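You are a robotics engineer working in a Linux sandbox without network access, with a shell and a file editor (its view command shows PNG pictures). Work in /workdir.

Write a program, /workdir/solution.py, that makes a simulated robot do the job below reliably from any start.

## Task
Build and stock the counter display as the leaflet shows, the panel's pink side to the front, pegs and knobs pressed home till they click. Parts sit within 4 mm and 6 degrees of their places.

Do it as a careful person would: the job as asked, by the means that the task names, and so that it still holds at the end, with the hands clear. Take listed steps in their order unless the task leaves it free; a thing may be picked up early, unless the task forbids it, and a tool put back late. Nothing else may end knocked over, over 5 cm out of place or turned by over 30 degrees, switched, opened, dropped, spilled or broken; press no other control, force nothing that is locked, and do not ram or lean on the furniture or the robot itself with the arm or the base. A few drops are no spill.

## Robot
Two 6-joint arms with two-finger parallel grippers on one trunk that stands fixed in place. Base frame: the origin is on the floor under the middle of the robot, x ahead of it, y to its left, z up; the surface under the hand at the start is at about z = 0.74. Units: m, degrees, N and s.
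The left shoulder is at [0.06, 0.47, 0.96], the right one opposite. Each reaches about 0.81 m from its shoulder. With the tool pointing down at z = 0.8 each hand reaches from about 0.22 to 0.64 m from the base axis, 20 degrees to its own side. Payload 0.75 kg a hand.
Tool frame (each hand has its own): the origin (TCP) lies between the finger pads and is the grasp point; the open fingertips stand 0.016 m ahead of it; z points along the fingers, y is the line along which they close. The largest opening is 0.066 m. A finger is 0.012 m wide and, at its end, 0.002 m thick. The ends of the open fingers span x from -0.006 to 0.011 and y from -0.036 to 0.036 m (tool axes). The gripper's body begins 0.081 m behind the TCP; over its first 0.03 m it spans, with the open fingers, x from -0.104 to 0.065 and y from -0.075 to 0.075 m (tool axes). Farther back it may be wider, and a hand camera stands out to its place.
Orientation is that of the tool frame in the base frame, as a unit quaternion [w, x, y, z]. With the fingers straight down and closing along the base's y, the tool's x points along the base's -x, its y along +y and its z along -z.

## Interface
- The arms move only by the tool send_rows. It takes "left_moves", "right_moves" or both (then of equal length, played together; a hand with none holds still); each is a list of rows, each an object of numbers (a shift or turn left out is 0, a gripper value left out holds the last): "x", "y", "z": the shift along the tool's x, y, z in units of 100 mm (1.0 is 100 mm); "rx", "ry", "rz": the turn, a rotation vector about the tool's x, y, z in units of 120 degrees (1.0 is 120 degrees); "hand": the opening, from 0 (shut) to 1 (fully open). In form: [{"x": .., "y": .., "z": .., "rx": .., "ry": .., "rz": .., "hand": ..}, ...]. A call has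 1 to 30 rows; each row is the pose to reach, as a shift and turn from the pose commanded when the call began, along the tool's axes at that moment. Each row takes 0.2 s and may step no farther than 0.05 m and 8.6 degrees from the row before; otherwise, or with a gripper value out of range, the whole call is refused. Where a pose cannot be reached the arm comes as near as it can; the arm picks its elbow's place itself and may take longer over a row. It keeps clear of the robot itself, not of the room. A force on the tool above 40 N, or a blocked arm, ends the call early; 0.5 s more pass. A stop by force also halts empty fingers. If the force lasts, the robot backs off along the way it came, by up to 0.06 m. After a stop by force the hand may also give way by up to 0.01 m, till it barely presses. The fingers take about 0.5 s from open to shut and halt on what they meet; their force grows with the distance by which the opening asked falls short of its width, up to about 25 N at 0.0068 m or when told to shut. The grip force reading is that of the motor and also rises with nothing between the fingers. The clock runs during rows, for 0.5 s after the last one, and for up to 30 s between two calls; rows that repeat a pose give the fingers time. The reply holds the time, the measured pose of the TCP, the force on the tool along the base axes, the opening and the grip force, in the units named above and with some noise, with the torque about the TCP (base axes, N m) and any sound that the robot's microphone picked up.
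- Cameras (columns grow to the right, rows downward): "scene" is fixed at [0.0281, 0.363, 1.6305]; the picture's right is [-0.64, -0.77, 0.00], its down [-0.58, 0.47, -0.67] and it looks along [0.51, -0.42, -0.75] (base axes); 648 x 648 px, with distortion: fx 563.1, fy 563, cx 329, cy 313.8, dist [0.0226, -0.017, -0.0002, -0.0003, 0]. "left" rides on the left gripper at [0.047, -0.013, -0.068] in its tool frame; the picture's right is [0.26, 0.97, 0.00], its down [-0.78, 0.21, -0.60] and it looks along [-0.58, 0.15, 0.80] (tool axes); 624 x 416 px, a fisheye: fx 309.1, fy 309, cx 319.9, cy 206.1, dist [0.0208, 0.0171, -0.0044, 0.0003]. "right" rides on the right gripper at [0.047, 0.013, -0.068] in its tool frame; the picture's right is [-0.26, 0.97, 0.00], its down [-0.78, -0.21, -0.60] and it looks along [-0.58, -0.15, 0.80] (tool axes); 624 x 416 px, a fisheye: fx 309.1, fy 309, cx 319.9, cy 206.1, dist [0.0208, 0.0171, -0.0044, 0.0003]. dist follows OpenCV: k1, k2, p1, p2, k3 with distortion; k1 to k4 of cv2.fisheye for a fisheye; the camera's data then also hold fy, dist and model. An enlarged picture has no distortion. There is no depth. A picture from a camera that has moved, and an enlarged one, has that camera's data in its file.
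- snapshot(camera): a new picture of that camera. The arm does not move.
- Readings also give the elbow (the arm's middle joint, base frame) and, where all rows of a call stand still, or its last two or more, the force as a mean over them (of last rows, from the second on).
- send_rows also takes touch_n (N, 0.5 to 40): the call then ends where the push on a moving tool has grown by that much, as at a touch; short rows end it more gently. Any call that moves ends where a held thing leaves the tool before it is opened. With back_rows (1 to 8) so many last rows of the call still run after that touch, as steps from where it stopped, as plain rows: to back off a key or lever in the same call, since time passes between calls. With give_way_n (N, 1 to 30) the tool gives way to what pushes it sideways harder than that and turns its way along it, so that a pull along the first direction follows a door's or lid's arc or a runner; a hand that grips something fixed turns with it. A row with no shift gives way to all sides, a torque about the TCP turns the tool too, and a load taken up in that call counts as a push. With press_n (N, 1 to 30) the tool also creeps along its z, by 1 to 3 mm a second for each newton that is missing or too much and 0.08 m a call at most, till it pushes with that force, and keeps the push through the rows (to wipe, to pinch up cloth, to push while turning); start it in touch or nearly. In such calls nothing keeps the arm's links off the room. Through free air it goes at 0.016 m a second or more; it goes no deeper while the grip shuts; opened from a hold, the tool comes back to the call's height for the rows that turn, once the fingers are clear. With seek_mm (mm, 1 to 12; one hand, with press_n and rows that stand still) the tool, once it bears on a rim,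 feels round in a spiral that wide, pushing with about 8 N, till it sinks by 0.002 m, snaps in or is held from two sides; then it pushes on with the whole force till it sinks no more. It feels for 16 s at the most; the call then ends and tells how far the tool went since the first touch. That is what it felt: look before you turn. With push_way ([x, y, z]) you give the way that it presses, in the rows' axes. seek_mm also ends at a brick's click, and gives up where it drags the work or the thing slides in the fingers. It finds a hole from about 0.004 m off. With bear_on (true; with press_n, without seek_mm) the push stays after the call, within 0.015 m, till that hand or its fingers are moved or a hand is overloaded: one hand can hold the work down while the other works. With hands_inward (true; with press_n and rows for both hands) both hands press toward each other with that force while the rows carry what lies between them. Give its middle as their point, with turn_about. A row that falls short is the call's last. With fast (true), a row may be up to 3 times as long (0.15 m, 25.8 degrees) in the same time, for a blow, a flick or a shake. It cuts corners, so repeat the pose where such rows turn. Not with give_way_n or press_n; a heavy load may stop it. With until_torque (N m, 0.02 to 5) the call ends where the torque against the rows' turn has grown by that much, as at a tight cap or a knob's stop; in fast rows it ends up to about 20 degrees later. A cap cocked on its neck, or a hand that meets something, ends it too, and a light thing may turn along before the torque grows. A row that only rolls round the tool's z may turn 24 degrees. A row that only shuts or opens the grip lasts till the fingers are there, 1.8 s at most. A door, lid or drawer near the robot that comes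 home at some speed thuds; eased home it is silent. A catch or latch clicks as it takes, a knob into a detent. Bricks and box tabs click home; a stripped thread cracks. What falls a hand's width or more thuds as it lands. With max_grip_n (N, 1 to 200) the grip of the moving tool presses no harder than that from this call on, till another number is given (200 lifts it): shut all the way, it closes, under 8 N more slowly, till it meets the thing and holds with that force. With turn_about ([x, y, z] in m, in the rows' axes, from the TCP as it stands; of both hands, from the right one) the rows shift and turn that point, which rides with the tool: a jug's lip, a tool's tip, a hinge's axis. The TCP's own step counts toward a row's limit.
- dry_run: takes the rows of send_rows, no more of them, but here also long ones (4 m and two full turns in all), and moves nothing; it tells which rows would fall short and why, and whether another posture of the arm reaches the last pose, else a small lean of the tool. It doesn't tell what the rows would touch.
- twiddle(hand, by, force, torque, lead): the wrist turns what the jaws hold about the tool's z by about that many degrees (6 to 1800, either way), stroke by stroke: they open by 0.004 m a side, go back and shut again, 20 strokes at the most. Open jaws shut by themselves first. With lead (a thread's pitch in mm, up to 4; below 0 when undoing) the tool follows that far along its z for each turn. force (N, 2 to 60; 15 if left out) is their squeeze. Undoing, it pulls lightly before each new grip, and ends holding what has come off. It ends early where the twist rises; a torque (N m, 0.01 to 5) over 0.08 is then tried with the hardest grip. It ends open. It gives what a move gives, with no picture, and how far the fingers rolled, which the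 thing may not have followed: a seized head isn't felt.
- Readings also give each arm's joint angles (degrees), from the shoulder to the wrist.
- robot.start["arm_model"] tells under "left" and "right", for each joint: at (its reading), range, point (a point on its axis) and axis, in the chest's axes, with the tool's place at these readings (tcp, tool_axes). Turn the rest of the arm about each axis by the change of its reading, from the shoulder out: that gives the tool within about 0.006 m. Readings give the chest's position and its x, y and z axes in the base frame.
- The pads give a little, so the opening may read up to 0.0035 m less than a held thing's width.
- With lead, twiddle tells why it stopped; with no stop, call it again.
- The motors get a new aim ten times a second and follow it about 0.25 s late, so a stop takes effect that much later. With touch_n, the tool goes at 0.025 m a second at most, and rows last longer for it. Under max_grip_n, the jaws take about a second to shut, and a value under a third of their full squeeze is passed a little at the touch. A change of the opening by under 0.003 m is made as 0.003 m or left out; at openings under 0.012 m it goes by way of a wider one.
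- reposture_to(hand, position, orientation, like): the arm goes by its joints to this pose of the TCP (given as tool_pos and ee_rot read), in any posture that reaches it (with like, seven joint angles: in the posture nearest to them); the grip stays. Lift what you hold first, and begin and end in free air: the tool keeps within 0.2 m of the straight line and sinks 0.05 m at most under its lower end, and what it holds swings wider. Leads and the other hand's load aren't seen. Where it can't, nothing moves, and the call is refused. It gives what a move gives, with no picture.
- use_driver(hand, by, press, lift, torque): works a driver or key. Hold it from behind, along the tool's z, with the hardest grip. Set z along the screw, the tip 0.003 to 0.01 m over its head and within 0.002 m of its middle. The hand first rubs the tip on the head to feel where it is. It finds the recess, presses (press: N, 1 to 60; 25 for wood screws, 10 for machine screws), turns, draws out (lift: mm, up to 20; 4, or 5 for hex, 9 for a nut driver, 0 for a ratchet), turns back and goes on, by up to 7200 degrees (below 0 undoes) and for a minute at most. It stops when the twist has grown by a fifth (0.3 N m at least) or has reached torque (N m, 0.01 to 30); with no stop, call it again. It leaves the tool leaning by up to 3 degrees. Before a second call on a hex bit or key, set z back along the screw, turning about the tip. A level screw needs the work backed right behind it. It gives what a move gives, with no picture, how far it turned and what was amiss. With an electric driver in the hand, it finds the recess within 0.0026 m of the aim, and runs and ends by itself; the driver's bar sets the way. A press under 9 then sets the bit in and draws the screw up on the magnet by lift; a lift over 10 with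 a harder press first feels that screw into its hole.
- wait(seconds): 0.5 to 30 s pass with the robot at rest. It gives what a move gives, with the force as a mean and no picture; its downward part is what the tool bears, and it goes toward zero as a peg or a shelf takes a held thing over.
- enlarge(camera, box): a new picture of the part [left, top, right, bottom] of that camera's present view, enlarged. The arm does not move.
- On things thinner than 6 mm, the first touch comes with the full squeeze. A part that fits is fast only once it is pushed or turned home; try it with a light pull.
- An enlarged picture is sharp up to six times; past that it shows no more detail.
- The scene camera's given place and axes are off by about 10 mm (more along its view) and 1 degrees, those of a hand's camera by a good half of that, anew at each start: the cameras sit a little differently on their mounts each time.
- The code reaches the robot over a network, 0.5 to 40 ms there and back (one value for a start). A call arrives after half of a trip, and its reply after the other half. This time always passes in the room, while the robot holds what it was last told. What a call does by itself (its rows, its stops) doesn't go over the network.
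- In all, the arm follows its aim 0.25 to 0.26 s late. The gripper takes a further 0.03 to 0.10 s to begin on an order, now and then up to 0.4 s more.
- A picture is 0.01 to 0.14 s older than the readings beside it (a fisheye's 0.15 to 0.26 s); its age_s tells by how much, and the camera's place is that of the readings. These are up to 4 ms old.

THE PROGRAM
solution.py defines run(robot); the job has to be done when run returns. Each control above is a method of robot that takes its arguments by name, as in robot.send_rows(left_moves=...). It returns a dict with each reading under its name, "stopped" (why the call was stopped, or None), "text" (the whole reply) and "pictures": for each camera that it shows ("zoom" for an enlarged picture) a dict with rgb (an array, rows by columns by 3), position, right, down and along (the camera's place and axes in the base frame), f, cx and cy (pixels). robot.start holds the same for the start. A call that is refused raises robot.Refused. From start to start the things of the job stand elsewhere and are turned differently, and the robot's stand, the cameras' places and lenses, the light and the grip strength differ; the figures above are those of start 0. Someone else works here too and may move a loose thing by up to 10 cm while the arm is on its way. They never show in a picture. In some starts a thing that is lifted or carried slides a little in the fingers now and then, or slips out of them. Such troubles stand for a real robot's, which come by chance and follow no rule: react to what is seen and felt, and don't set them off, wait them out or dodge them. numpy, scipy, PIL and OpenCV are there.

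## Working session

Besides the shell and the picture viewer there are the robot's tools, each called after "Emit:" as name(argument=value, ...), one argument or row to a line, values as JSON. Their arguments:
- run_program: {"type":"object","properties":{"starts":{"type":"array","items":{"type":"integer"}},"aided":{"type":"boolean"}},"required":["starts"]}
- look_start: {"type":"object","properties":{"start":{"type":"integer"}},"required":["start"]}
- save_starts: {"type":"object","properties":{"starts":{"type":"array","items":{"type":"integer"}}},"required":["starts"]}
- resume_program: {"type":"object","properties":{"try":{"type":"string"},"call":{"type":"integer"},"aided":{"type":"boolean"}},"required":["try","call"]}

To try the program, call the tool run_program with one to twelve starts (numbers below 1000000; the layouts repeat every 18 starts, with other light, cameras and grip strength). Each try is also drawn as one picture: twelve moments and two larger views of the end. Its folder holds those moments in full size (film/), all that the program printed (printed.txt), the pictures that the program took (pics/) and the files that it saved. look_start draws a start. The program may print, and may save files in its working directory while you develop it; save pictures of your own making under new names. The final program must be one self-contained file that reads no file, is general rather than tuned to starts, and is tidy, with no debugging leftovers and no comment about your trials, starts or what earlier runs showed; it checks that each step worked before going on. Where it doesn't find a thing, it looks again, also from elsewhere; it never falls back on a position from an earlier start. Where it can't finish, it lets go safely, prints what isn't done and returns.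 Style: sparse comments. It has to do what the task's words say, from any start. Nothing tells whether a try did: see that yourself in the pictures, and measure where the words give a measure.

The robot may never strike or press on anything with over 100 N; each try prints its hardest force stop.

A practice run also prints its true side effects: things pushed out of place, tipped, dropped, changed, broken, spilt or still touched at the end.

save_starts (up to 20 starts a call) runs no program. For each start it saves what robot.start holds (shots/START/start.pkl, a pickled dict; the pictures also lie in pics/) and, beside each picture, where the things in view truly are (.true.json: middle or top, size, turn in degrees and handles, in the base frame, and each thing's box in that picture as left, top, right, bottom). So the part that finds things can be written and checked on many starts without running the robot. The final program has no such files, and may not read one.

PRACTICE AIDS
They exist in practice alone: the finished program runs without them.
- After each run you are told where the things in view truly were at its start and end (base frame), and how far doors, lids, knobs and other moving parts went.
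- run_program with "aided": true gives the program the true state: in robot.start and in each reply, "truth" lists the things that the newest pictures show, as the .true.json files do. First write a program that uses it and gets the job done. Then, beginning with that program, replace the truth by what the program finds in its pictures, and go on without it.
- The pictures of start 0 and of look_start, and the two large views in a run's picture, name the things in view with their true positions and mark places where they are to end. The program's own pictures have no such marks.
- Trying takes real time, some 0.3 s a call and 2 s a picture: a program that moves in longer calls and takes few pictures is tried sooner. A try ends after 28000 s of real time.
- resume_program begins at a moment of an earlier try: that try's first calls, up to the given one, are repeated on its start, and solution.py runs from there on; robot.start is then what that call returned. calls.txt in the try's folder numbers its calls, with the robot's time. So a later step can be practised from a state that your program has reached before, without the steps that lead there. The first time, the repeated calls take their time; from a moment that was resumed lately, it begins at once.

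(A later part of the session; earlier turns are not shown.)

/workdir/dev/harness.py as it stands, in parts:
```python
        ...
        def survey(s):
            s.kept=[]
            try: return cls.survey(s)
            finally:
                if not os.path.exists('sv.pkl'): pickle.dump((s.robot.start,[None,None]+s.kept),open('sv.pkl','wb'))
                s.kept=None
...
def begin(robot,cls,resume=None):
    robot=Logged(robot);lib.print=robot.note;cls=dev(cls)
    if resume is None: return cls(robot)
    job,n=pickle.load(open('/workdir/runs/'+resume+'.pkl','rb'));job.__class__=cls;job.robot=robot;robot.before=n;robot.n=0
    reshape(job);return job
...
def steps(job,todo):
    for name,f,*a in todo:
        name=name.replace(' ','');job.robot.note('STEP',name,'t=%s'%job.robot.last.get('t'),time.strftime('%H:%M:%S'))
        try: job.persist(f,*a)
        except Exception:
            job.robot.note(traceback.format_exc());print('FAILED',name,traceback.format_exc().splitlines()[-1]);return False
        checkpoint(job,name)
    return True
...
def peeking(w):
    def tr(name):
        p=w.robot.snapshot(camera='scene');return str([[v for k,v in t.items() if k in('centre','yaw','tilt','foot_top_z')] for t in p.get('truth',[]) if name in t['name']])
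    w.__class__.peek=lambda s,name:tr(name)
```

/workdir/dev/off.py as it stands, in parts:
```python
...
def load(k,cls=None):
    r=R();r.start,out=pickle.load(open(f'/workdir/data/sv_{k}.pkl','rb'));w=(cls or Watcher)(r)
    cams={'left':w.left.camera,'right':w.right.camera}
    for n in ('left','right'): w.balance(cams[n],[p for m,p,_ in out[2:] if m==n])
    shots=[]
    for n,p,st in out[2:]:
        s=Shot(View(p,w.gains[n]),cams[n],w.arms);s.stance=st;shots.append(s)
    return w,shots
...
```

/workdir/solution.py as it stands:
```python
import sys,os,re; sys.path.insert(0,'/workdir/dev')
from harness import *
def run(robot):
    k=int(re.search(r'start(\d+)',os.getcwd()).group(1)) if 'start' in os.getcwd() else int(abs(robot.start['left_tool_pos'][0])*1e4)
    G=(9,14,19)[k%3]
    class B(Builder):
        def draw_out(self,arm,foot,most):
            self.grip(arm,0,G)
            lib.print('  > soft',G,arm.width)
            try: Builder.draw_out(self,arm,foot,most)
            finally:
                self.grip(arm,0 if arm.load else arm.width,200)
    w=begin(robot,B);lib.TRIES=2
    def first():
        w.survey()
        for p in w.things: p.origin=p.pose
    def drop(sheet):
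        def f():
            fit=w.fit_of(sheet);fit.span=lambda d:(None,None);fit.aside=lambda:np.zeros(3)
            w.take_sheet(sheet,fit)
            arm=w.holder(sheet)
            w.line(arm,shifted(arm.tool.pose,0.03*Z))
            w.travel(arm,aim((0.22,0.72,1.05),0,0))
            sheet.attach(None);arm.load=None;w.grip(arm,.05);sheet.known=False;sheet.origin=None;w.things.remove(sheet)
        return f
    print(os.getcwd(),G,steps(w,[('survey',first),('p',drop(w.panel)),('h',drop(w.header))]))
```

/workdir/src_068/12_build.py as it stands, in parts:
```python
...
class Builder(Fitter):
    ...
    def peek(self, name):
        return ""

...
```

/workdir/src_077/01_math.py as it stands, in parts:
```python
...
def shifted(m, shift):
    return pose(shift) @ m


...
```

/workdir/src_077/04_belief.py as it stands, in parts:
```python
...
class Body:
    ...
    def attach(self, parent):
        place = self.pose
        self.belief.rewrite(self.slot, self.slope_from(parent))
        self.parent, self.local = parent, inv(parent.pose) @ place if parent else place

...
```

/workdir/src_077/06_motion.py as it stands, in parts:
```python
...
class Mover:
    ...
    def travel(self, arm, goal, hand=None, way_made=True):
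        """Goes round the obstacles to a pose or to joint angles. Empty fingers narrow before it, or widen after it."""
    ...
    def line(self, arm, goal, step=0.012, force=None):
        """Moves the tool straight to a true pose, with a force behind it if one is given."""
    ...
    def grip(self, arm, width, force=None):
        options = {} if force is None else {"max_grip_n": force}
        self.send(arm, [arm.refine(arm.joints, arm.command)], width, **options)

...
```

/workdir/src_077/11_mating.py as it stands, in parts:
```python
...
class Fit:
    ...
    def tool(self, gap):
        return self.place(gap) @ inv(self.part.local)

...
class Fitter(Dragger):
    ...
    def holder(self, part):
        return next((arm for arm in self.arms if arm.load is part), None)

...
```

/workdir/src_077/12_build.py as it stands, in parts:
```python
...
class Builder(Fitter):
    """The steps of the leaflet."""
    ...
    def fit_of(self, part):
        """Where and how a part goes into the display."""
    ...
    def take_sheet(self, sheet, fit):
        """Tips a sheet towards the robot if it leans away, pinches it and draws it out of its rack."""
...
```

Emit:
run_program(
  starts=[104,106,108,112,115,98],
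)

```text
start 104: the program ran to its end; ended at 279 s after 128 calls; force stops 0; side effects: none; picture: runs/078_start104/film.png
truly, at the start (base frame, m): display base middle [0.579, -0.111, 0.757], turned -82.0 degrees; grooved post middle [0.555, 0.28, 0.854], turned -180.0 degrees; grooved post middle [0.555, 0.21, 0.854], turned -180.0 degrees; pink peg panel middle [0.746, 0.2, 0.81], turned -90.0 degrees; header sign middle [0.695, 0.2, 0.769], turned -90.0 degrees; red hair tie card middle [0.625, -0.442, 0.784], turned -90.0 degrees; yellow hair tie card middle [0.565, -0.358, 0.784], turned -90.0 degrees; blue hair tie card middle [0.625, -0.358, 0.784], turned -90.0 degrees; purple hair tie card middle [0.565, -0.442, 0.784], turned -90.0 degrees; black elastics tub middle [0.321, -0.28, 0.761], turned 92.0 degrees; orange elastics tub middle [0.714, -0.351, 0.761], turned -6.0 degrees; green elastics tub middle [0.338, 0.09, 0.761], turned 44.0 degrees; pink post knob middle [0.466, 0.296, 0.755], turned -70.0 degrees; pink post knob middle [0.589, 0.118, 0.752], turned 162.0 degrees; display peg middle [0.466, -0.331, 0.761], turned -90.0 degrees; display peg middle [0.466, -0.377, 0.761], turned -90.0 degrees
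truly, at the end (base frame, m): display base middle [0.579, -0.111, 0.757], turned -82.0 degrees; grooved post middle [0.555, 0.28, 0.854], turned -180.0 degrees; grooved post middle [0.555, 0.21, 0.854], turned -180.0 degrees; pink peg panel middle [0.755, 0.2, 0.81], turned -90.0 degrees; header sign middle [0.695, 0.2, 0.769], turned -90.0 degrees; red hair tie card middle [0.625, -0.442, 0.784], turned -90.0 degrees; yellow hair tie card middle [0.565, -0.358, 0.784], turned -90.0 degrees; blue hair tie card middle [0.625, -0.358, 0.784], turned -90.0 degrees; purple hair tie card middle [0.565, -0.442, 0.784], turned -90.0 degrees; black elastics tub middle [0.321, -0.28, 0.761], turned 92.0 degrees; orange elastics tub middle [0.714, -0.351, 0.761], turned -6.0 degrees; green elastics tub middle [0.338, 0.09, 0.761], turned 44.0 degrees; pink post knob middle [0.466, 0.296, 0.755], turned -70.0 degrees; pink post knob middle [0.589, 0.118, 0.752], turned 162.0 degrees; display peg middle [0.466, -0.331, 0.761], turned -90.0 degrees; display peg middle [0.466, -0.377, 0.761], turned -90.0 degrees
FAILED p lib.Trouble: given up after 2 tries
/workdir/runs/078_start104 19 False

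start 106: the program ran to its end; ended at 125 s after 63 calls; force stops 0; side effects: none; picture: runs/078_start106/film.png
truly, at the start (base frame, m): display base middle [0.557, -0.015, 0.757], turned -89.0 degrees; grooved post middle [0.555, 0.33, 0.854], turned -180.0 degrees; grooved post middle [0.555, 0.26, 0.854], turned -180.0 degrees; pink peg panel middle [0.746, 0.25, 0.81], turned -90.0 degrees; header sign middle [0.695, 0.25, 0.769], turned -90.0 degrees; red hair tie card middle [0.625, -0.392, 0.784], turned -90.0 degrees; yellow hair tie card middle [0.565, -0.308, 0.784], turned -90.0 degrees; blue hair tie card middle [0.625, -0.308, 0.784], turned -90.0 degrees; purple hair tie card middle [0.565, -0.392, 0.784], turned -90.0 degrees; black elastics tub middle [0.428, 0.07, 0.761], turned -54.0 degrees; orange elastics tub middle [0.351, 0.0, 0.761], turned 4.0 degrees; green elastics tub middle [0.345, -0.297, 0.761], turned -43.0 degrees; pink post knob middle [0.446, 0.381, 0.752], turned -178.0 degrees; pink post knob middle [0.456, 0.18, 0.752], turned -132.0 degrees; display peg middle [0.466, -0.281, 0.761], turned -90.0 degrees; display peg middle [0.466, -0.327, 0.761], turned -90.0 degrees
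truly, at the end (base frame, m): display base middle [0.557, -0.015, 0.757], turned -89.0 degrees; grooved post middle [0.555, 0.33, 0.854], turned -180.0 degrees; grooved post middle [0.555, 0.26, 0.854], turned -180.0 degrees; pink peg panel middle [0.752, 0.25, 0.81], turned -90.0 degrees; header sign middle [0.695, 0.25, 0.769], turned -90.0 degrees; red hair tie card middle [0.625, -0.392, 0.784], turned -90.0 degrees; yellow hair tie card middle [0.565, -0.308, 0.784], turned -90.0 degrees; blue hair tie card middle [0.625, -0.308, 0.784], turned -90.0 degrees; purple hair tie card middle [0.565, -0.392, 0.784], turned -90.0 degrees; black elastics tub middle [0.428, 0.07, 0.761], turned -54.0 degrees; orange elastics tub middle [0.351, 0.0, 0.761], turned 4.0 degrees; green elastics tub middle [0.345, -0.297, 0.761], turned -43.0 degrees; pink post knob middle [0.456, 0.18, 0.752], turned -132.0 degrees; display peg middle [0.466, -0.281, 0.761], turned -90.0 degrees; display peg middle [0.466, -0.327, 0.761], turned -90.0 degrees; display peg middle [0.466, -0.373, 0.761], turned -90.0 degrees
FAILED p lib.Trouble: given up after 2 tries
/workdir/runs/078_start106 14 False

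start 108: the program ran to its end; ended at 129 s after 64 calls; force stops 0; side effects: none; picture: runs/078_start108/film.png
truly, at the start (base frame, m): display base middle [0.605, -0.134, 0.757], turned -91.0 degrees; grooved post middle [0.555, 0.28, 0.854], turned -180.0 degrees; grooved post middle [0.555, 0.21, 0.854], turned -180.0 degrees; pink peg panel middle [0.746, 0.2, 0.81], turned -90.0 degrees; header sign middle [0.695, 0.2, 0.769], turned -90.0 degrees; red hair tie card middle [0.625, -0.442, 0.784], turned -90.0 degrees; yellow hair tie card middle [0.565, -0.358, 0.784], turned -90.0 degrees; blue hair tie card middle [0.625, -0.358, 0.784], turned -90.0 degrees; purple hair tie card middle [0.565, -0.442, 0.784], turned -90.0 degrees; black elastics tub middle [0.466, 0.053, 0.761], turned 86.0 degrees; orange elastics tub middle [0.322, -0.303, 0.761], turned 94.0 degrees; green elastics tub middle [0.43, -0.168, 0.761], turned 79.0 degrees; pink post knob middle [0.505, 0.294, 0.752], turned -87.0 degrees; pink post knob middle [0.532, 0.142, 0.754], turned 82.0 degrees; display peg middle [0.466, -0.331, 0.761], turned -90.0 degrees; display peg middle [0.466, -0.377, 0.761], turned -90.0 degrees
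truly, at the end (base frame, m): display base middle [0.605, -0.134, 0.757], turned -91.0 degrees; grooved post middle [0.555, 0.28, 0.854], turned -180.0 degrees; grooved post middle [0.555, 0.21, 0.854], turned -180.0 degrees; pink peg panel middle [0.747, 0.201, 0.81], turned -90.0 degrees; header sign middle [0.695, 0.2, 0.769], turned -90.0 degrees; red hair tie card middle [0.625, -0.442, 0.784], turned -90.0 degrees; yellow hair tie card middle [0.565, -0.358, 0.784], turned -90.0 degrees; blue hair tie card middle [0.625, -0.358, 0.784], turned -90.0 degrees; purple hair tie card middle [0.565, -0.442, 0.784], turned -90.0 degrees; black elastics tub middle [0.466, 0.053, 0.761], turned 86.0 degrees; orange elastics tub middle [0.322, -0.303, 0.761], turned 94.0 degrees; green elastics tub middle [0.43, -0.168, 0.761], turned 79.0 degrees; pink post knob middle [0.505, 0.294, 0.752], turned -88.0 degrees; pink post knob middle [0.532, 0.142, 0.754], turned 82.0 degrees; display peg middle [0.466, -0.331, 0.761], turned -90.0 degrees; display peg middle [0.466, -0.377, 0.761], turned -90.0 degrees
FAILED p lib.Trouble: given up after 2 tries
/workdir/runs/078_start108 9 False

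start 112: the program ran to its end; ended at 145 s after 68 calls; force stops 0; side effects: none; picture: runs/078_start112/film.png
truly, at the start (base frame, m): display base middle [0.416, -0.096, 0.757], turned 19.0 degrees; grooved post middle [0.555, 0.28, 0.854], turned -180.0 degrees; grooved post middle [0.555, 0.21, 0.854], turned -180.0 degrees; pink peg panel middle [0.746, 0.2, 0.81], turned -90.0 degrees; header sign middle [0.695, 0.2, 0.769], turned -90.0 degrees; red hair tie card middle [0.625, -0.442, 0.784], turned -90.0 degrees; yellow hair tie card middle [0.565, -0.358, 0.784], turned -90.0 degrees; blue hair tie card middle [0.625, -0.358, 0.784], turned -90.0 degrees; purple hair tie card middle [0.565, -0.442, 0.784], turned -90.0 degrees; black elastics tub middle [0.659, -0.135, 0.761], turned -161.0 degrees; orange elastics tub middle [0.388, 0.1, 0.761], turned 110.0 degrees; green elastics tub middle [0.541, 0.079, 0.761], turned -23.0 degrees; pink post knob middle [0.479, 0.28, 0.756], turned -3.0 degrees; pink post knob middle [0.45, 0.069, 0.752], turned -13.0 degrees; display peg middle [0.466, -0.331, 0.761], turned -90.0 degrees; display peg middle [0.466, -0.377, 0.761], turned -90.0 degrees
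truly, at the end (base frame, m): display base middle [0.416, -0.096, 0.757], turned 19.0 degrees; grooved post middle [0.555, 0.28, 0.854], turned -180.0 degrees; grooved post middle [0.555, 0.21, 0.854], turned -180.0 degrees; pink peg panel middle [0.752, 0.2, 0.81], turned -90.0 degrees; header sign middle [0.695, 0.2, 0.769], turned -90.0 degrees; red hair tie card middle [0.625, -0.442, 0.784], turned -90.0 degrees; yellow hair tie card middle [0.565, -0.358, 0.784], turned -90.0 degrees; blue hair tie card middle [0.625, -0.358, 0.784], turned -90.0 degrees; purple hair tie card middle [0.565, -0.442, 0.784], turned -90.0 degrees; black elastics tub middle [0.659, -0.135, 0.761], turned -161.0 degrees; orange elastics tub middle [0.388, 0.1, 0.761], turned 110.0 degrees; green elastics tub middle [0.541, 0.079, 0.761], turned -23.0 degrees; pink post knob middle [0.479, 0.28, 0.756], turned -3.0 degrees; pink post knob middle [0.45, 0.069, 0.752], turned -13.0 degrees; display peg middle [0.466, -0.331, 0.761], turned -90.0 degrees; display peg middle [0.466, -0.377, 0.761], turned -90.0 degrees
FAILED p lib.Trouble: given up after 2 tries
/workdir/runs/078_start112 14 False

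start 115: the program ran to its end; ended at 125 s after 60 calls; force stops 0; side effects: none; picture: runs/078_start115/film.png
truly, at the start (base frame, m): display base middle [0.593, -0.124, 0.757], turned -93.0 degrees; grooved post middle [0.555, 0.28, 0.854], turned -180.0 degrees; grooved post middle [0.555, 0.21, 0.854], turned -180.0 degrees; pink peg panel middle [0.746, 0.2, 0.81], turned -90.0 degrees; header sign middle [0.695, 0.2, 0.769], turned -90.0 degrees; red hair tie card middle [0.625, -0.442, 0.784], turned -90.0 degrees; yellow hair tie card middle [0.565, -0.358, 0.784], turned -90.0 degrees; blue hair tie card middle [0.625, -0.358, 0.784], turned -90.0 degrees; purple hair tie card middle [0.565, -0.442, 0.784], turned -90.0 degrees; black elastics tub middle [0.414, -0.186, 0.761], turned -135.0 degrees; orange elastics tub middle [0.426, -0.077, 0.761], turned 47.0 degrees; green elastics tub middle [0.57, 0.105, 0.761], turned 68.0 degrees; pink post knob middle [0.457, 0.252, 0.76], turned -91.0 degrees; pink post knob middle [0.457, 0.198, 0.76], turned -93.0 degrees; display peg middle [0.466, -0.331, 0.761], turned -90.0 degrees; display peg middle [0.466, -0.377, 0.761], turned -90.0 degrees
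truly, at the end (base frame, m): display base middle [0.593, -0.124, 0.757], turned -93.0 degrees; grooved post middle [0.555, 0.28, 0.854], turned -180.0 degrees; grooved post middle [0.555, 0.21, 0.854], turned -180.0 degrees; pink peg panel middle [0.754, 0.199, 0.81], turned -90.0 degrees; header sign middle [0.695, 0.2, 0.769], turned -90.0 degrees; red hair tie card middle [0.625, -0.442, 0.784], turned -90.0 degrees; yellow hair tie card middle [0.565, -0.358, 0.784], turned -90.0 degrees; blue hair tie card middle [0.625, -0.358, 0.784], turned -90.0 degrees; purple hair tie card middle [0.565, -0.442, 0.784], turned -90.0 degrees; black elastics tub middle [0.414, -0.186, 0.761], turned -135.0 degrees; orange elastics tub middle [0.426, -0.077, 0.761], turned 47.0 degrees; green elastics tub middle [0.57, 0.105, 0.761], turned 68.0 degrees; pink post knob middle [0.457, 0.252, 0.76], turned -91.0 degrees; pink post knob middle [0.457, 0.198, 0.76], turned -93.0 degrees; display peg middle [0.466, -0.331, 0.761], turned -90.0 degrees; display peg middle [0.466, -0.377, 0.761], turned -90.0 degrees
FAILED p lib.Trouble: given up after 2 tries
/workdir/runs/078_start115 14 False

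start 98: the program ran to its end; ended at 138 s after 68 calls; force stops 0; side effects: none; picture: runs/078_start98/film.png
truly, at the start (base frame, m): display base middle [0.581, -0.135, 0.757], turned -88.0 degrees; grooved post middle [0.555, 0.28, 0.854], turned -180.0 degrees; grooved post middle [0.555, 0.21, 0.854], turned -180.0 degrees; pink peg panel middle [0.746, 0.2, 0.81], turned -90.0 degrees; header sign middle [0.695, 0.2, 0.769], turned -90.0 degrees; red hair tie card middle [0.625, -0.442, 0.784], turned -90.0 degrees; yellow hair tie card middle [0.565, -0.358, 0.784], turned -90.0 degrees; blue hair tie card middle [0.625, -0.358, 0.784], turned -90.0 degrees; purple hair tie card middle [0.565, -0.442, 0.784], turned -90.0 degrees; black elastics tub middle [0.612, 0.084, 0.761], turned -1.0 degrees; orange elastics tub middle [0.452, -0.023, 0.761], turned -113.0 degrees; green elastics tub middle [0.398, 0.327, 0.761], turned -108.0 degrees; pink post knob middle [0.45, 0.242, 0.76], turned -169.0 degrees; pink post knob middle [0.455, 0.185, 0.76], turned -163.0 degrees; display peg middle [0.466, -0.331, 0.761], turned -90.0 degrees; display peg middle [0.466, -0.377, 0.761], turned -90.0 degrees
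truly, at the end (base frame, m): display base middle [0.581, -0.135, 0.757], turned -88.0 degrees; grooved post middle [0.555, 0.28, 0.854], turned -180.0 degrees; grooved post middle [0.555, 0.21, 0.854], turned -180.0 degrees; pink peg panel middle [0.752, 0.199, 0.81], turned -90.0 degrees; header sign middle [0.695, 0.2, 0.769], turned -90.0 degrees; red hair tie card middle [0.625, -0.442, 0.784], turned -90.0 degrees; yellow hair tie card middle [0.565, -0.358, 0.784], turned -90.0 degrees; blue hair tie card middle [0.625, -0.358, 0.784], turned -90.0 degrees; purple hair tie card middle [0.565, -0.442, 0.784], turned -90.0 degrees; black elastics tub middle [0.612, 0.084, 0.761], turned -1.0 degrees; orange elastics tub middle [0.452, -0.023, 0.761], turned -113.0 degrees; pink post knob middle [0.45, 0.242, 0.76], turned -169.0 degrees; pink post knob middle [0.455, 0.185, 0.76], turned -163.0 degrees; display peg middle [0.466, -0.331, 0.761], turned -90.0 degrees; display peg middle [0.466, -0.377, 0.761], turned -90.0 degrees; display peg middle [0.466, -0.423, 0.761], turned -90.0 degrees
FAILED p lib.Trouble: given up after 2 tries
/workdir/runs/078_start98 19 False
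```

```bash
cd /workdir; grep -A40 "GRASP panel" runs/078_start106/log.txt | cut -c1-260 | head -60
```

```text
GRASP panel left [-11.7 2.4 -9.2] z [0.52 0.46 -0.72] x [0.81 -0.00 0.59] -8.71
#28 send_rows {'left_moves': 24} [0.7153, 0.2878, 0.9047] F[-1.1, -0.8, -0.2] w0.0499 g0.1
#29 snapshot {'camera': 'left'} 
   see 0029_000_l panel 0.95 314 [-0.3 -0.8 1.3][0.0 -0.0 0.1]
#30 send_rows {'left_moves': 6} [0.7258, 0.2767, 0.8864] F[-30.6, 4.7, 0.3] w0.0499 g0.1
#31 snapshot {'camera': 'left'} 
   see 0031_001_l panel 0.92 310 [-0.7 0.1 -0.1][-0.1 0.1 -0.0]
#32 send_rows {'left_moves': 7} [0.7361, 0.2646, 0.8705] F[-31.7, 5.6, 1.2] w0.0499 g0.1
#33 send_rows {'left_moves': 2} [0.7359, 0.2647, 0.8706] F[-31.6, 3.7, 1.3] w0.0499 g0.1
#34 send_rows {'left_moves': 2} [0.7377, 0.2657, 0.8692] F[-0.7, -0.4, 1.9] w0.0499 g0.0
#35 send_rows {'left_moves': 2} [0.7344, 0.2672, 0.8646] F[31.1, -5.3, -5.1] w0.0499 g0.1
  > again panel [-4.8 4.4 2.5][-0.6 -0.5 -0.3] [10 62 35 32 51 91]
#36 send_rows {'left_moves': 6} [0.7259, 0.2767, 0.8858] F[33.3, -6.5, -3.3] w0.0499 g0.1
#37 send_rows {'left_moves': 7} [0.7364, 0.2655, 0.8709] F[-31.6, 6.9, 1.1] w0.0499 g0.0
  > at panel [0.4 0.4 -0.2][-0.2 0.0 0.1] [10 62 34 32 51 91]
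#38 send_rows {'left_moves': 1} [0.736, 0.2655, 0.8706] F[2.2, 0.7, 0.0] w0.0115 g32.8
#39 send_rows {'left_moves': 1, 'max_grip_n': 14} [0.7356, 0.2654, 0.8706] F[10.09, -0.51, 1.02] w0.0122 g14.4
  > soft 14 0.0122
#40 send_rows {'left_moves': 1} [0.7356, 0.2655, 0.8713] F[-2.7, -0.7, -9.9] w0.0118 g13.6
  > pull 1.9 0.0 [-0.0 0.1 0.7] 0.0118 [-3 -1 -10]
#41 send_rows {'left_moves': 1} [0.7358, 0.2656, 0.8731] F[19.0, -3.3, -7.4] w0.0109 g12.1
  > pull 2.5 0.0 [0.1 0.2 2.5] 0.0109 [19 -3 -7]
#42 send_rows {'left_moves': 1} [0.7374, 0.2657, 0.8876] F[-25.3, 3.7, -1.6] w0.0 g25.6 stopped in row 1 (left hand): the held thing left the tool; the commanded pose is now the measured one
  > pull 2.6 0.0 [1.7 0.2 17.3] 0.0 [-25 4 -2]
#43 send_rows {'left_moves': 1, 'max_grip_n': 200} [0.7375, 0.2656, 0.8878] F[-25.07, 3.91, -1.78] w0.0 g25.6
the panel is not where it was
#44 reposture_to {'hand': 'right'} [0.2706, -0.4495, 1.071] F[-0.6, -0.3, -0.5] w0.0659 g0.1
#45 send_rows {'right_moves': 6} [0.2674, -0.4504, 1.0686] F[-0.8, 2.0, -2.6] w0.0659 g0.1
#46 reposture_to {'hand': 'left'} [0.7375, 0.2654, 0.8882] F[-10.5, 0.7, -3.2] w0.0 g26.2
#47 send_rows {'left_moves': 17} [0.64, 0.2853, 1.0007] F[23.7, -5.6, 6.9] w0.0 g25.7
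#48 send_rows {'left_moves': 1} [0.6393, 0.2851, 1.0027] F[-7.49, 1.59, -4.73] w0.0659 g0.0
#49 snapshot {'camera': 'left'} 
#50 send_rows {'left_moves': 24} [0.6461, 0.1641, 0.9893] F[18.8, -15.0, 3.8] w0.0659 g0.1
#51 snapshot {'camera': 'left'} 
#52 send_rows {'left_moves': 19} [0.6962, 0.3939, 0.9838] F[-17.9, -2.5, -3.9] w0.0659 g0.1
#53 snapshot {'camera': 'left'} 
GRASP panel left [-2.2 -4.3 -9.0] z [0.52 0.52 -0.68] x [0.81 -0.04 0.59] -8.84
#54 send_rows {'left_moves': 11} [0.715, 0.2792, 0.9015] F[0.1, -0.3, -1.5] w0.0499 g0.2
#55 snapshot {'camera': 'left'} 
   see 0055_002_l panel 0.99 343 [-0.1 -0.1 1.0][-0.1 -0.0 -0.1]
#56 send_rows {'left_moves': 6} [0.7256, 0.2672, 0.8866] F[-29.5, 4.7, 0.2] w0.0499 g0.0
#57 snapshot {'camera': 'left'} 
   see 0057_003_l panel 0.98 343 [-0.1 -0.1 -0.1][-0.1 0.0 0.0]
#58 send_rows {'left_moves': 7} [0.7385, 0.256, 0.8712] F[-22.1, 5.3, 2.1] w0.0499 g0.0
  > at panel [0.6 -0.2 0.1][-0.2 0.1 0.1] [11 62 34 32 50 92]
#59 send_rows {'left_moves': 1} [0.7387, 0.2556, 0.8716] F[15.6, -1.1, 1.9] w0.0118 g33.1
#60 send_rows {'left_moves': 1, 'max_grip_n': 14} [0.739, 0.2556, 0.8717] F[19.34, -2.62, 2.2] w0.0122 g14.1
  > soft 14 0.0122
#61 send_rows {'left_moves': 1} [0.7394, 0.2551, 0.8757] F[25.7, -4.8, -5.0] w0.0106 g8.4
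  > pull 1.9 0.0 [0.4 -0.6 4.2] 0.0106 [26 -5 -5]
#62 send_rows {'left_moves': 1} [0.741, 0.258, 0.883] F[4.9, -0.9, 0.6] w0.0 g25.9 stopped in row 1 (left hand): the held thing left the tool; the commanded pose is now the measured one
  > pull 0.9 0.1 [2.1 2.4 11.6] 0.0 [5 -1 1]
#63 send_rows {'left_moves': 1, 'max_grip_n': 200} [0.741, 0.2579, 0.883] F[2.16, 0.14, 0.5] w0.0 g25.1
the panel is not where it was
Traceback (most recent call last):
  File "/workdir/dev/harness.py", line 103, in steps
    try: job.persist(f,*a)
         ~~~~~~~~~~~^^^^^^
  File "/workdir/src/12_build.py", line 383, in persist
    raise Trouble(f"given up after {TRIES} tries")
```

```bash
cd /workdir; cat > dev/x_draw.py <<'EOF'
import sys,os,re; sys.path.insert(0,'/workdir/dev')
from harness import *
PEEK=True
def run(robot):
    class B(Builder):
        drawing=None
        def check_hold(self,arm):
            if self.drawing and PEEK: lib.print('  > true',self.peek(self.drawing))
            Builder.check_hold(self,arm)
        def draw_out(self,arm,*a):
            self.drawing=arm.load.name
            self.check_hold(arm)
            try: Builder.draw_out(self,arm,*a)
            finally: self.drawing=None
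    w=begin(robot,B);lib.TRIES=2;peeking(w)
    def first():
        w.survey()
        for p in w.things: p.origin=p.pose
    def drop(sheet):
        def f():
            fit=w.fit_of(sheet);fit.span=lambda d:(None,None);fit.aside=lambda:np.zeros(3)
            w.take_sheet(sheet,fit)
            arm=w.holder(sheet)
            w.line(arm,shifted(arm.tool.pose,0.03*Z))
            w.travel(arm,aim((0.22,0.72,1.05),0,0))
            sheet.attach(None);arm.load=None;w.grip(arm,.05);sheet.known=False;sheet.origin=None;w.things.remove(sheet)
        return f
    print(steps(w,[('survey',first),('p',drop(w.panel)),('h',drop(w.header))]))
EOF
cp dev/x_draw.py solution.py
```

```text
(no output)
```

Emit:
run_program(
  starts=[104,106,108,115],
  aided=true,
)

```text
start 104: the program ran to its end; ended at 187 s after 81 calls; force stops 0; side effects: none; picture: runs/079_start104/film.png
truly, at the start (base frame, m): display base middle [0.579, -0.111, 0.757], turned -82.0 degrees; grooved post middle [0.555, 0.28, 0.854], turned -180.0 degrees; grooved post middle [0.555, 0.21, 0.854], turned -180.0 degrees; pink peg panel middle [0.746, 0.2, 0.81], turned -90.0 degrees; header sign middle [0.695, 0.2, 0.769], turned -90.0 degrees; red hair tie card middle [0.625, -0.442, 0.784], turned -90.0 degrees; yellow hair tie card middle [0.565, -0.358, 0.784], turned -90.0 degrees; blue hair tie card middle [0.625, -0.358, 0.784], turned -90.0 degrees; purple hair tie card middle [0.565, -0.442, 0.784], turned -90.0 degrees; black elastics tub middle [0.321, -0.28, 0.761], turned 92.0 degrees; orange elastics tub middle [0.714, -0.351, 0.761], turned -6.0 degrees; green elastics tub middle [0.338, 0.09, 0.761], turned 44.0 degrees; pink post knob middle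 [0.466, 0.296, 0.755], turned -70.0 degrees; pink post knob middle [0.589, 0.118, 0.752], turned 162.0 degrees; display peg middle [0.466, -0.331, 0.761], turned -90.0 degrees; display peg middle [0.466, -0.377, 0.761], turned -90.0 degrees
truly, at the end (base frame, m): display base middle [0.579, -0.111, 0.757], turned -82.0 degrees; grooved post middle [0.555, 0.28, 0.854], turned -180.0 degrees; grooved post middle [0.555, 0.21, 0.854], turned -180.0 degrees; pink peg panel middle [0.755, 0.2, 0.81], turned -90.0 degrees; header sign middle [0.695, 0.2, 0.769], turned -90.0 degrees; red hair tie card middle [0.625, -0.442, 0.784], turned -90.0 degrees; yellow hair tie card middle [0.565, -0.358, 0.784], turned -90.0 degrees; blue hair tie card middle [0.625, -0.358, 0.784], turned -90.0 degrees; purple hair tie card middle [0.565, -0.442, 0.784], turned -90.0 degrees; black elastics tub middle [0.321, -0.28, 0.761], turned 92.0 degrees; orange elastics tub middle [0.714, -0.351, 0.761], turned -6.0 degrees; green elastics tub middle [0.338, 0.09, 0.761], turned 44.0 degrees; pink post knob middle [0.466, 0.296, 0.755], turned -70.0 degrees; pink post knob middle [0.589, 0.118, 0.752], turned 162.0 degrees; display peg middle [0.466, -0.331, 0.761], turned -90.0 degrees; display peg middle [0.466, -0.377, 0.761], turned -90.0 degrees
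FAILED p lib.Trouble: given up after 2 tries
False

start 106: the program ran to its end; ended at 153 s after 120 calls; force stops 0; side effects: show panel on the floor; show sign on the floor; picture: runs/079_start106/film.png
truly, at the start (base frame, m): display base middle [0.557, -0.015, 0.757], turned -89.0 degrees; grooved post middle [0.555, 0.33, 0.854], turned -180.0 degrees; grooved post middle [0.555, 0.26, 0.854], turned -180.0 degrees; pink peg panel middle [0.746, 0.25, 0.81], turned -90.0 degrees; header sign middle [0.695, 0.25, 0.769], turned -90.0 degrees; red hair tie card middle [0.625, -0.392, 0.784], turned -90.0 degrees; yellow hair tie card middle [0.565, -0.308, 0.784], turned -90.0 degrees; blue hair tie card middle [0.625, -0.308, 0.784], turned -90.0 degrees; purple hair tie card middle [0.565, -0.392, 0.784], turned -90.0 degrees; black elastics tub middle [0.428, 0.07, 0.761], turned -54.0 degrees; orange elastics tub middle [0.351, 0.0, 0.761], turned 4.0 degrees; green elastics tub middle [0.345, -0.297, 0.761], turned -43.0 degrees; pink post knob middle [0.446, 0.381, 0.752], turned -178.0 degrees; pink post knob middle [0.456, 0.18, 0.752], turned -132.0 degrees; display peg middle [0.466, -0.281, 0.761], turned -90.0 degrees; display peg middle [0.466, -0.327, 0.761], turned -90.0 degrees
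truly, at the end (base frame, m): display base middle [0.557, -0.015, 0.757], turned -89.0 degrees; grooved post middle [0.555, 0.33, 0.854], turned -180.0 degrees; grooved post middle [0.555, 0.26, 0.854], turned -180.0 degrees; header sign middle [0.417, 0.737, 0.012], turned 179.0 degrees; red hair tie card middle [0.625, -0.392, 0.784], turned -90.0 degrees; yellow hair tie card middle [0.565, -0.308, 0.784], turned -90.0 degrees; blue hair tie card middle [0.625, -0.308, 0.784], turned -90.0 degrees; purple hair tie card middle [0.565, -0.392, 0.784], turned -90.0 degrees; black elastics tub middle [0.428, 0.07, 0.761], turned -54.0 degrees; orange elastics tub middle [0.351, 0.0, 0.761], turned 4.0 degrees; green elastics tub middle [0.345, -0.297, 0.761], turned -43.0 degrees; pink post knob middle [0.446, 0.381, 0.752], turned -178.0 degrees; pink post knob middle [0.456, 0.18, 0.752], turned -132.0 degrees; display peg middle [0.466, -0.281, 0.761], turned -90.0 degrees; display peg middle [0.466, -0.327, 0.761], turned -90.0 degrees; display peg middle [0.466, -0.373, 0.761], turned -90.0 degrees
True

start 108: the program ran to its end; ended at 87 s after 37 calls; force stops 0; side effects: none; picture: runs/079_start108/film.png
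truly, at the start (base frame, m): display base middle [0.605, -0.134, 0.757], turned -91.0 degrees; grooved post middle [0.555, 0.28, 0.854], turned -180.0 degrees; grooved post middle [0.555, 0.21, 0.854], turned -180.0 degrees; pink peg panel middle [0.746, 0.2, 0.81], turned -90.0 degrees; header sign middle [0.695, 0.2, 0.769], turned -90.0 degrees; red hair tie card middle [0.625, -0.442, 0.784], turned -90.0 degrees; yellow hair tie card middle [0.565, -0.358, 0.784], turned -90.0 degrees; blue hair tie card middle [0.625, -0.358, 0.784], turned -90.0 degrees; purple hair tie card middle [0.565, -0.442, 0.784], turned -90.0 degrees; black elastics tub middle [0.466, 0.053, 0.761], turned 86.0 degrees; orange elastics tub middle [0.322, -0.303, 0.761], turned 94.0 degrees; green elastics tub middle [0.43, -0.168, 0.761], turned 79.0 degrees; pink post knob middle [0.505, 0.294, 0.752], turned -87.0 degrees; pink post knob middle [0.532, 0.142, 0.754], turned 82.0 degrees; display peg middle [0.466, -0.331, 0.761], turned -90.0 degrees; display peg middle [0.466, -0.377, 0.761], turned -90.0 degrees
truly, at the end (base frame, m): display base middle [0.605, -0.134, 0.757], turned -91.0 degrees; grooved post middle [0.555, 0.28, 0.854], turned -180.0 degrees; grooved post middle [0.555, 0.21, 0.854], turned -180.0 degrees; pink peg panel middle [0.755, 0.2, 0.81], turned -90.0 degrees; header sign middle [0.695, 0.2, 0.769], turned -90.0 degrees; red hair tie card middle [0.625, -0.442, 0.784], turned -90.0 degrees; yellow hair tie card middle [0.565, -0.358, 0.784], turned -90.0 degrees; blue hair tie card middle [0.625, -0.358, 0.784], turned -90.0 degrees; purple hair tie card middle [0.565, -0.442, 0.784], turned -90.0 degrees; black elastics tub middle [0.466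, 0.053, 0.761], turned 86.0 degrees; orange elastics tub middle [0.322, -0.303, 0.761], turned 94.0 degrees; green elastics tub middle [0.43, -0.168, 0.761], turned 79.0 degrees; pink post knob middle [0.532, 0.142, 0.754], turned 82.0 degrees; display peg middle [0.466, -0.331, 0.761], turned -90.0 degrees; display peg middle [0.466, -0.377, 0.761], turned -90.0 degrees; display peg middle [0.466, -0.423, 0.761], turned -90.0 degrees
FAILED p lib.Trouble: given up after 2 tries
False

start 115: the program ran to its end; ended at 146 s after 120 calls; force stops 3, the hardest at 40 N; side effects: show panel on the floor; show sign on the floor; picture: runs/079_start115/film.png
truly, at the start (base frame, m): display base middle [0.593, -0.124, 0.757], turned -93.0 degrees; grooved post middle [0.555, 0.28, 0.854], turned -180.0 degrees; grooved post middle [0.555, 0.21, 0.854], turned -180.0 degrees; pink peg panel middle [0.746, 0.2, 0.81], turned -90.0 degrees; header sign middle [0.695, 0.2, 0.769], turned -90.0 degrees; red hair tie card middle [0.625, -0.442, 0.784], turned -90.0 degrees; yellow hair tie card middle [0.565, -0.358, 0.784], turned -90.0 degrees; blue hair tie card middle [0.625, -0.358, 0.784], turned -90.0 degrees; purple hair tie card middle [0.565, -0.442, 0.784], turned -90.0 degrees; black elastics tub middle [0.414, -0.186, 0.761], turned -135.0 degrees; orange elastics tub middle [0.426, -0.077, 0.761], turned 47.0 degrees; green elastics tub middle [0.57, 0.105, 0.761], turned 68.0 degrees; pink post knob middle [0.457, 0.252, 0.76], turned -91.0 degrees; pink post knob middle [0.457, 0.198, 0.76], turned -93.0 degrees; display peg middle [0.466, -0.331, 0.761], turned -90.0 degrees; display peg middle [0.466, -0.377, 0.761],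 turned -90.0 degrees
truly, at the end (base frame, m): display base middle [0.593, -0.124, 0.757], turned -93.0 degrees; grooved post middle [0.555, 0.28, 0.854], turned -180.0 degrees; grooved post middle [0.555, 0.21, 0.854], turned -180.0 degrees; pink peg panel middle [0.853, 0.704, 0.066], turned -1.0 degrees; header sign middle [0.421, 0.714, 0.132], turned 179.0 degrees; red hair tie card middle [0.625, -0.442, 0.784], turned -90.0 degrees; yellow hair tie card middle [0.565, -0.358, 0.784], turned -90.0 degrees; blue hair tie card middle [0.625, -0.358, 0.784], turned -90.0 degrees; purple hair tie card middle [0.565, -0.442, 0.784], turned -90.0 degrees; black elastics tub middle [0.414, -0.186, 0.761], turned -135.0 degrees; orange elastics tub middle [0.426, -0.077, 0.761], turned 47.0 degrees; green elastics tub middle [0.57, 0.105, 0.761], turned 68.0 degrees; pink post knob middle [0.457, 0.252, 0.76], turned -91.0 degrees; pink post knob middle [0.457, 0.198, 0.76], turned -93.0 degrees; display peg middle [0.466, -0.331, 0.761], turned -90.0 degrees; display peg middle [0.466, -0.377, 0.761], turned -90.0 degrees
True
```

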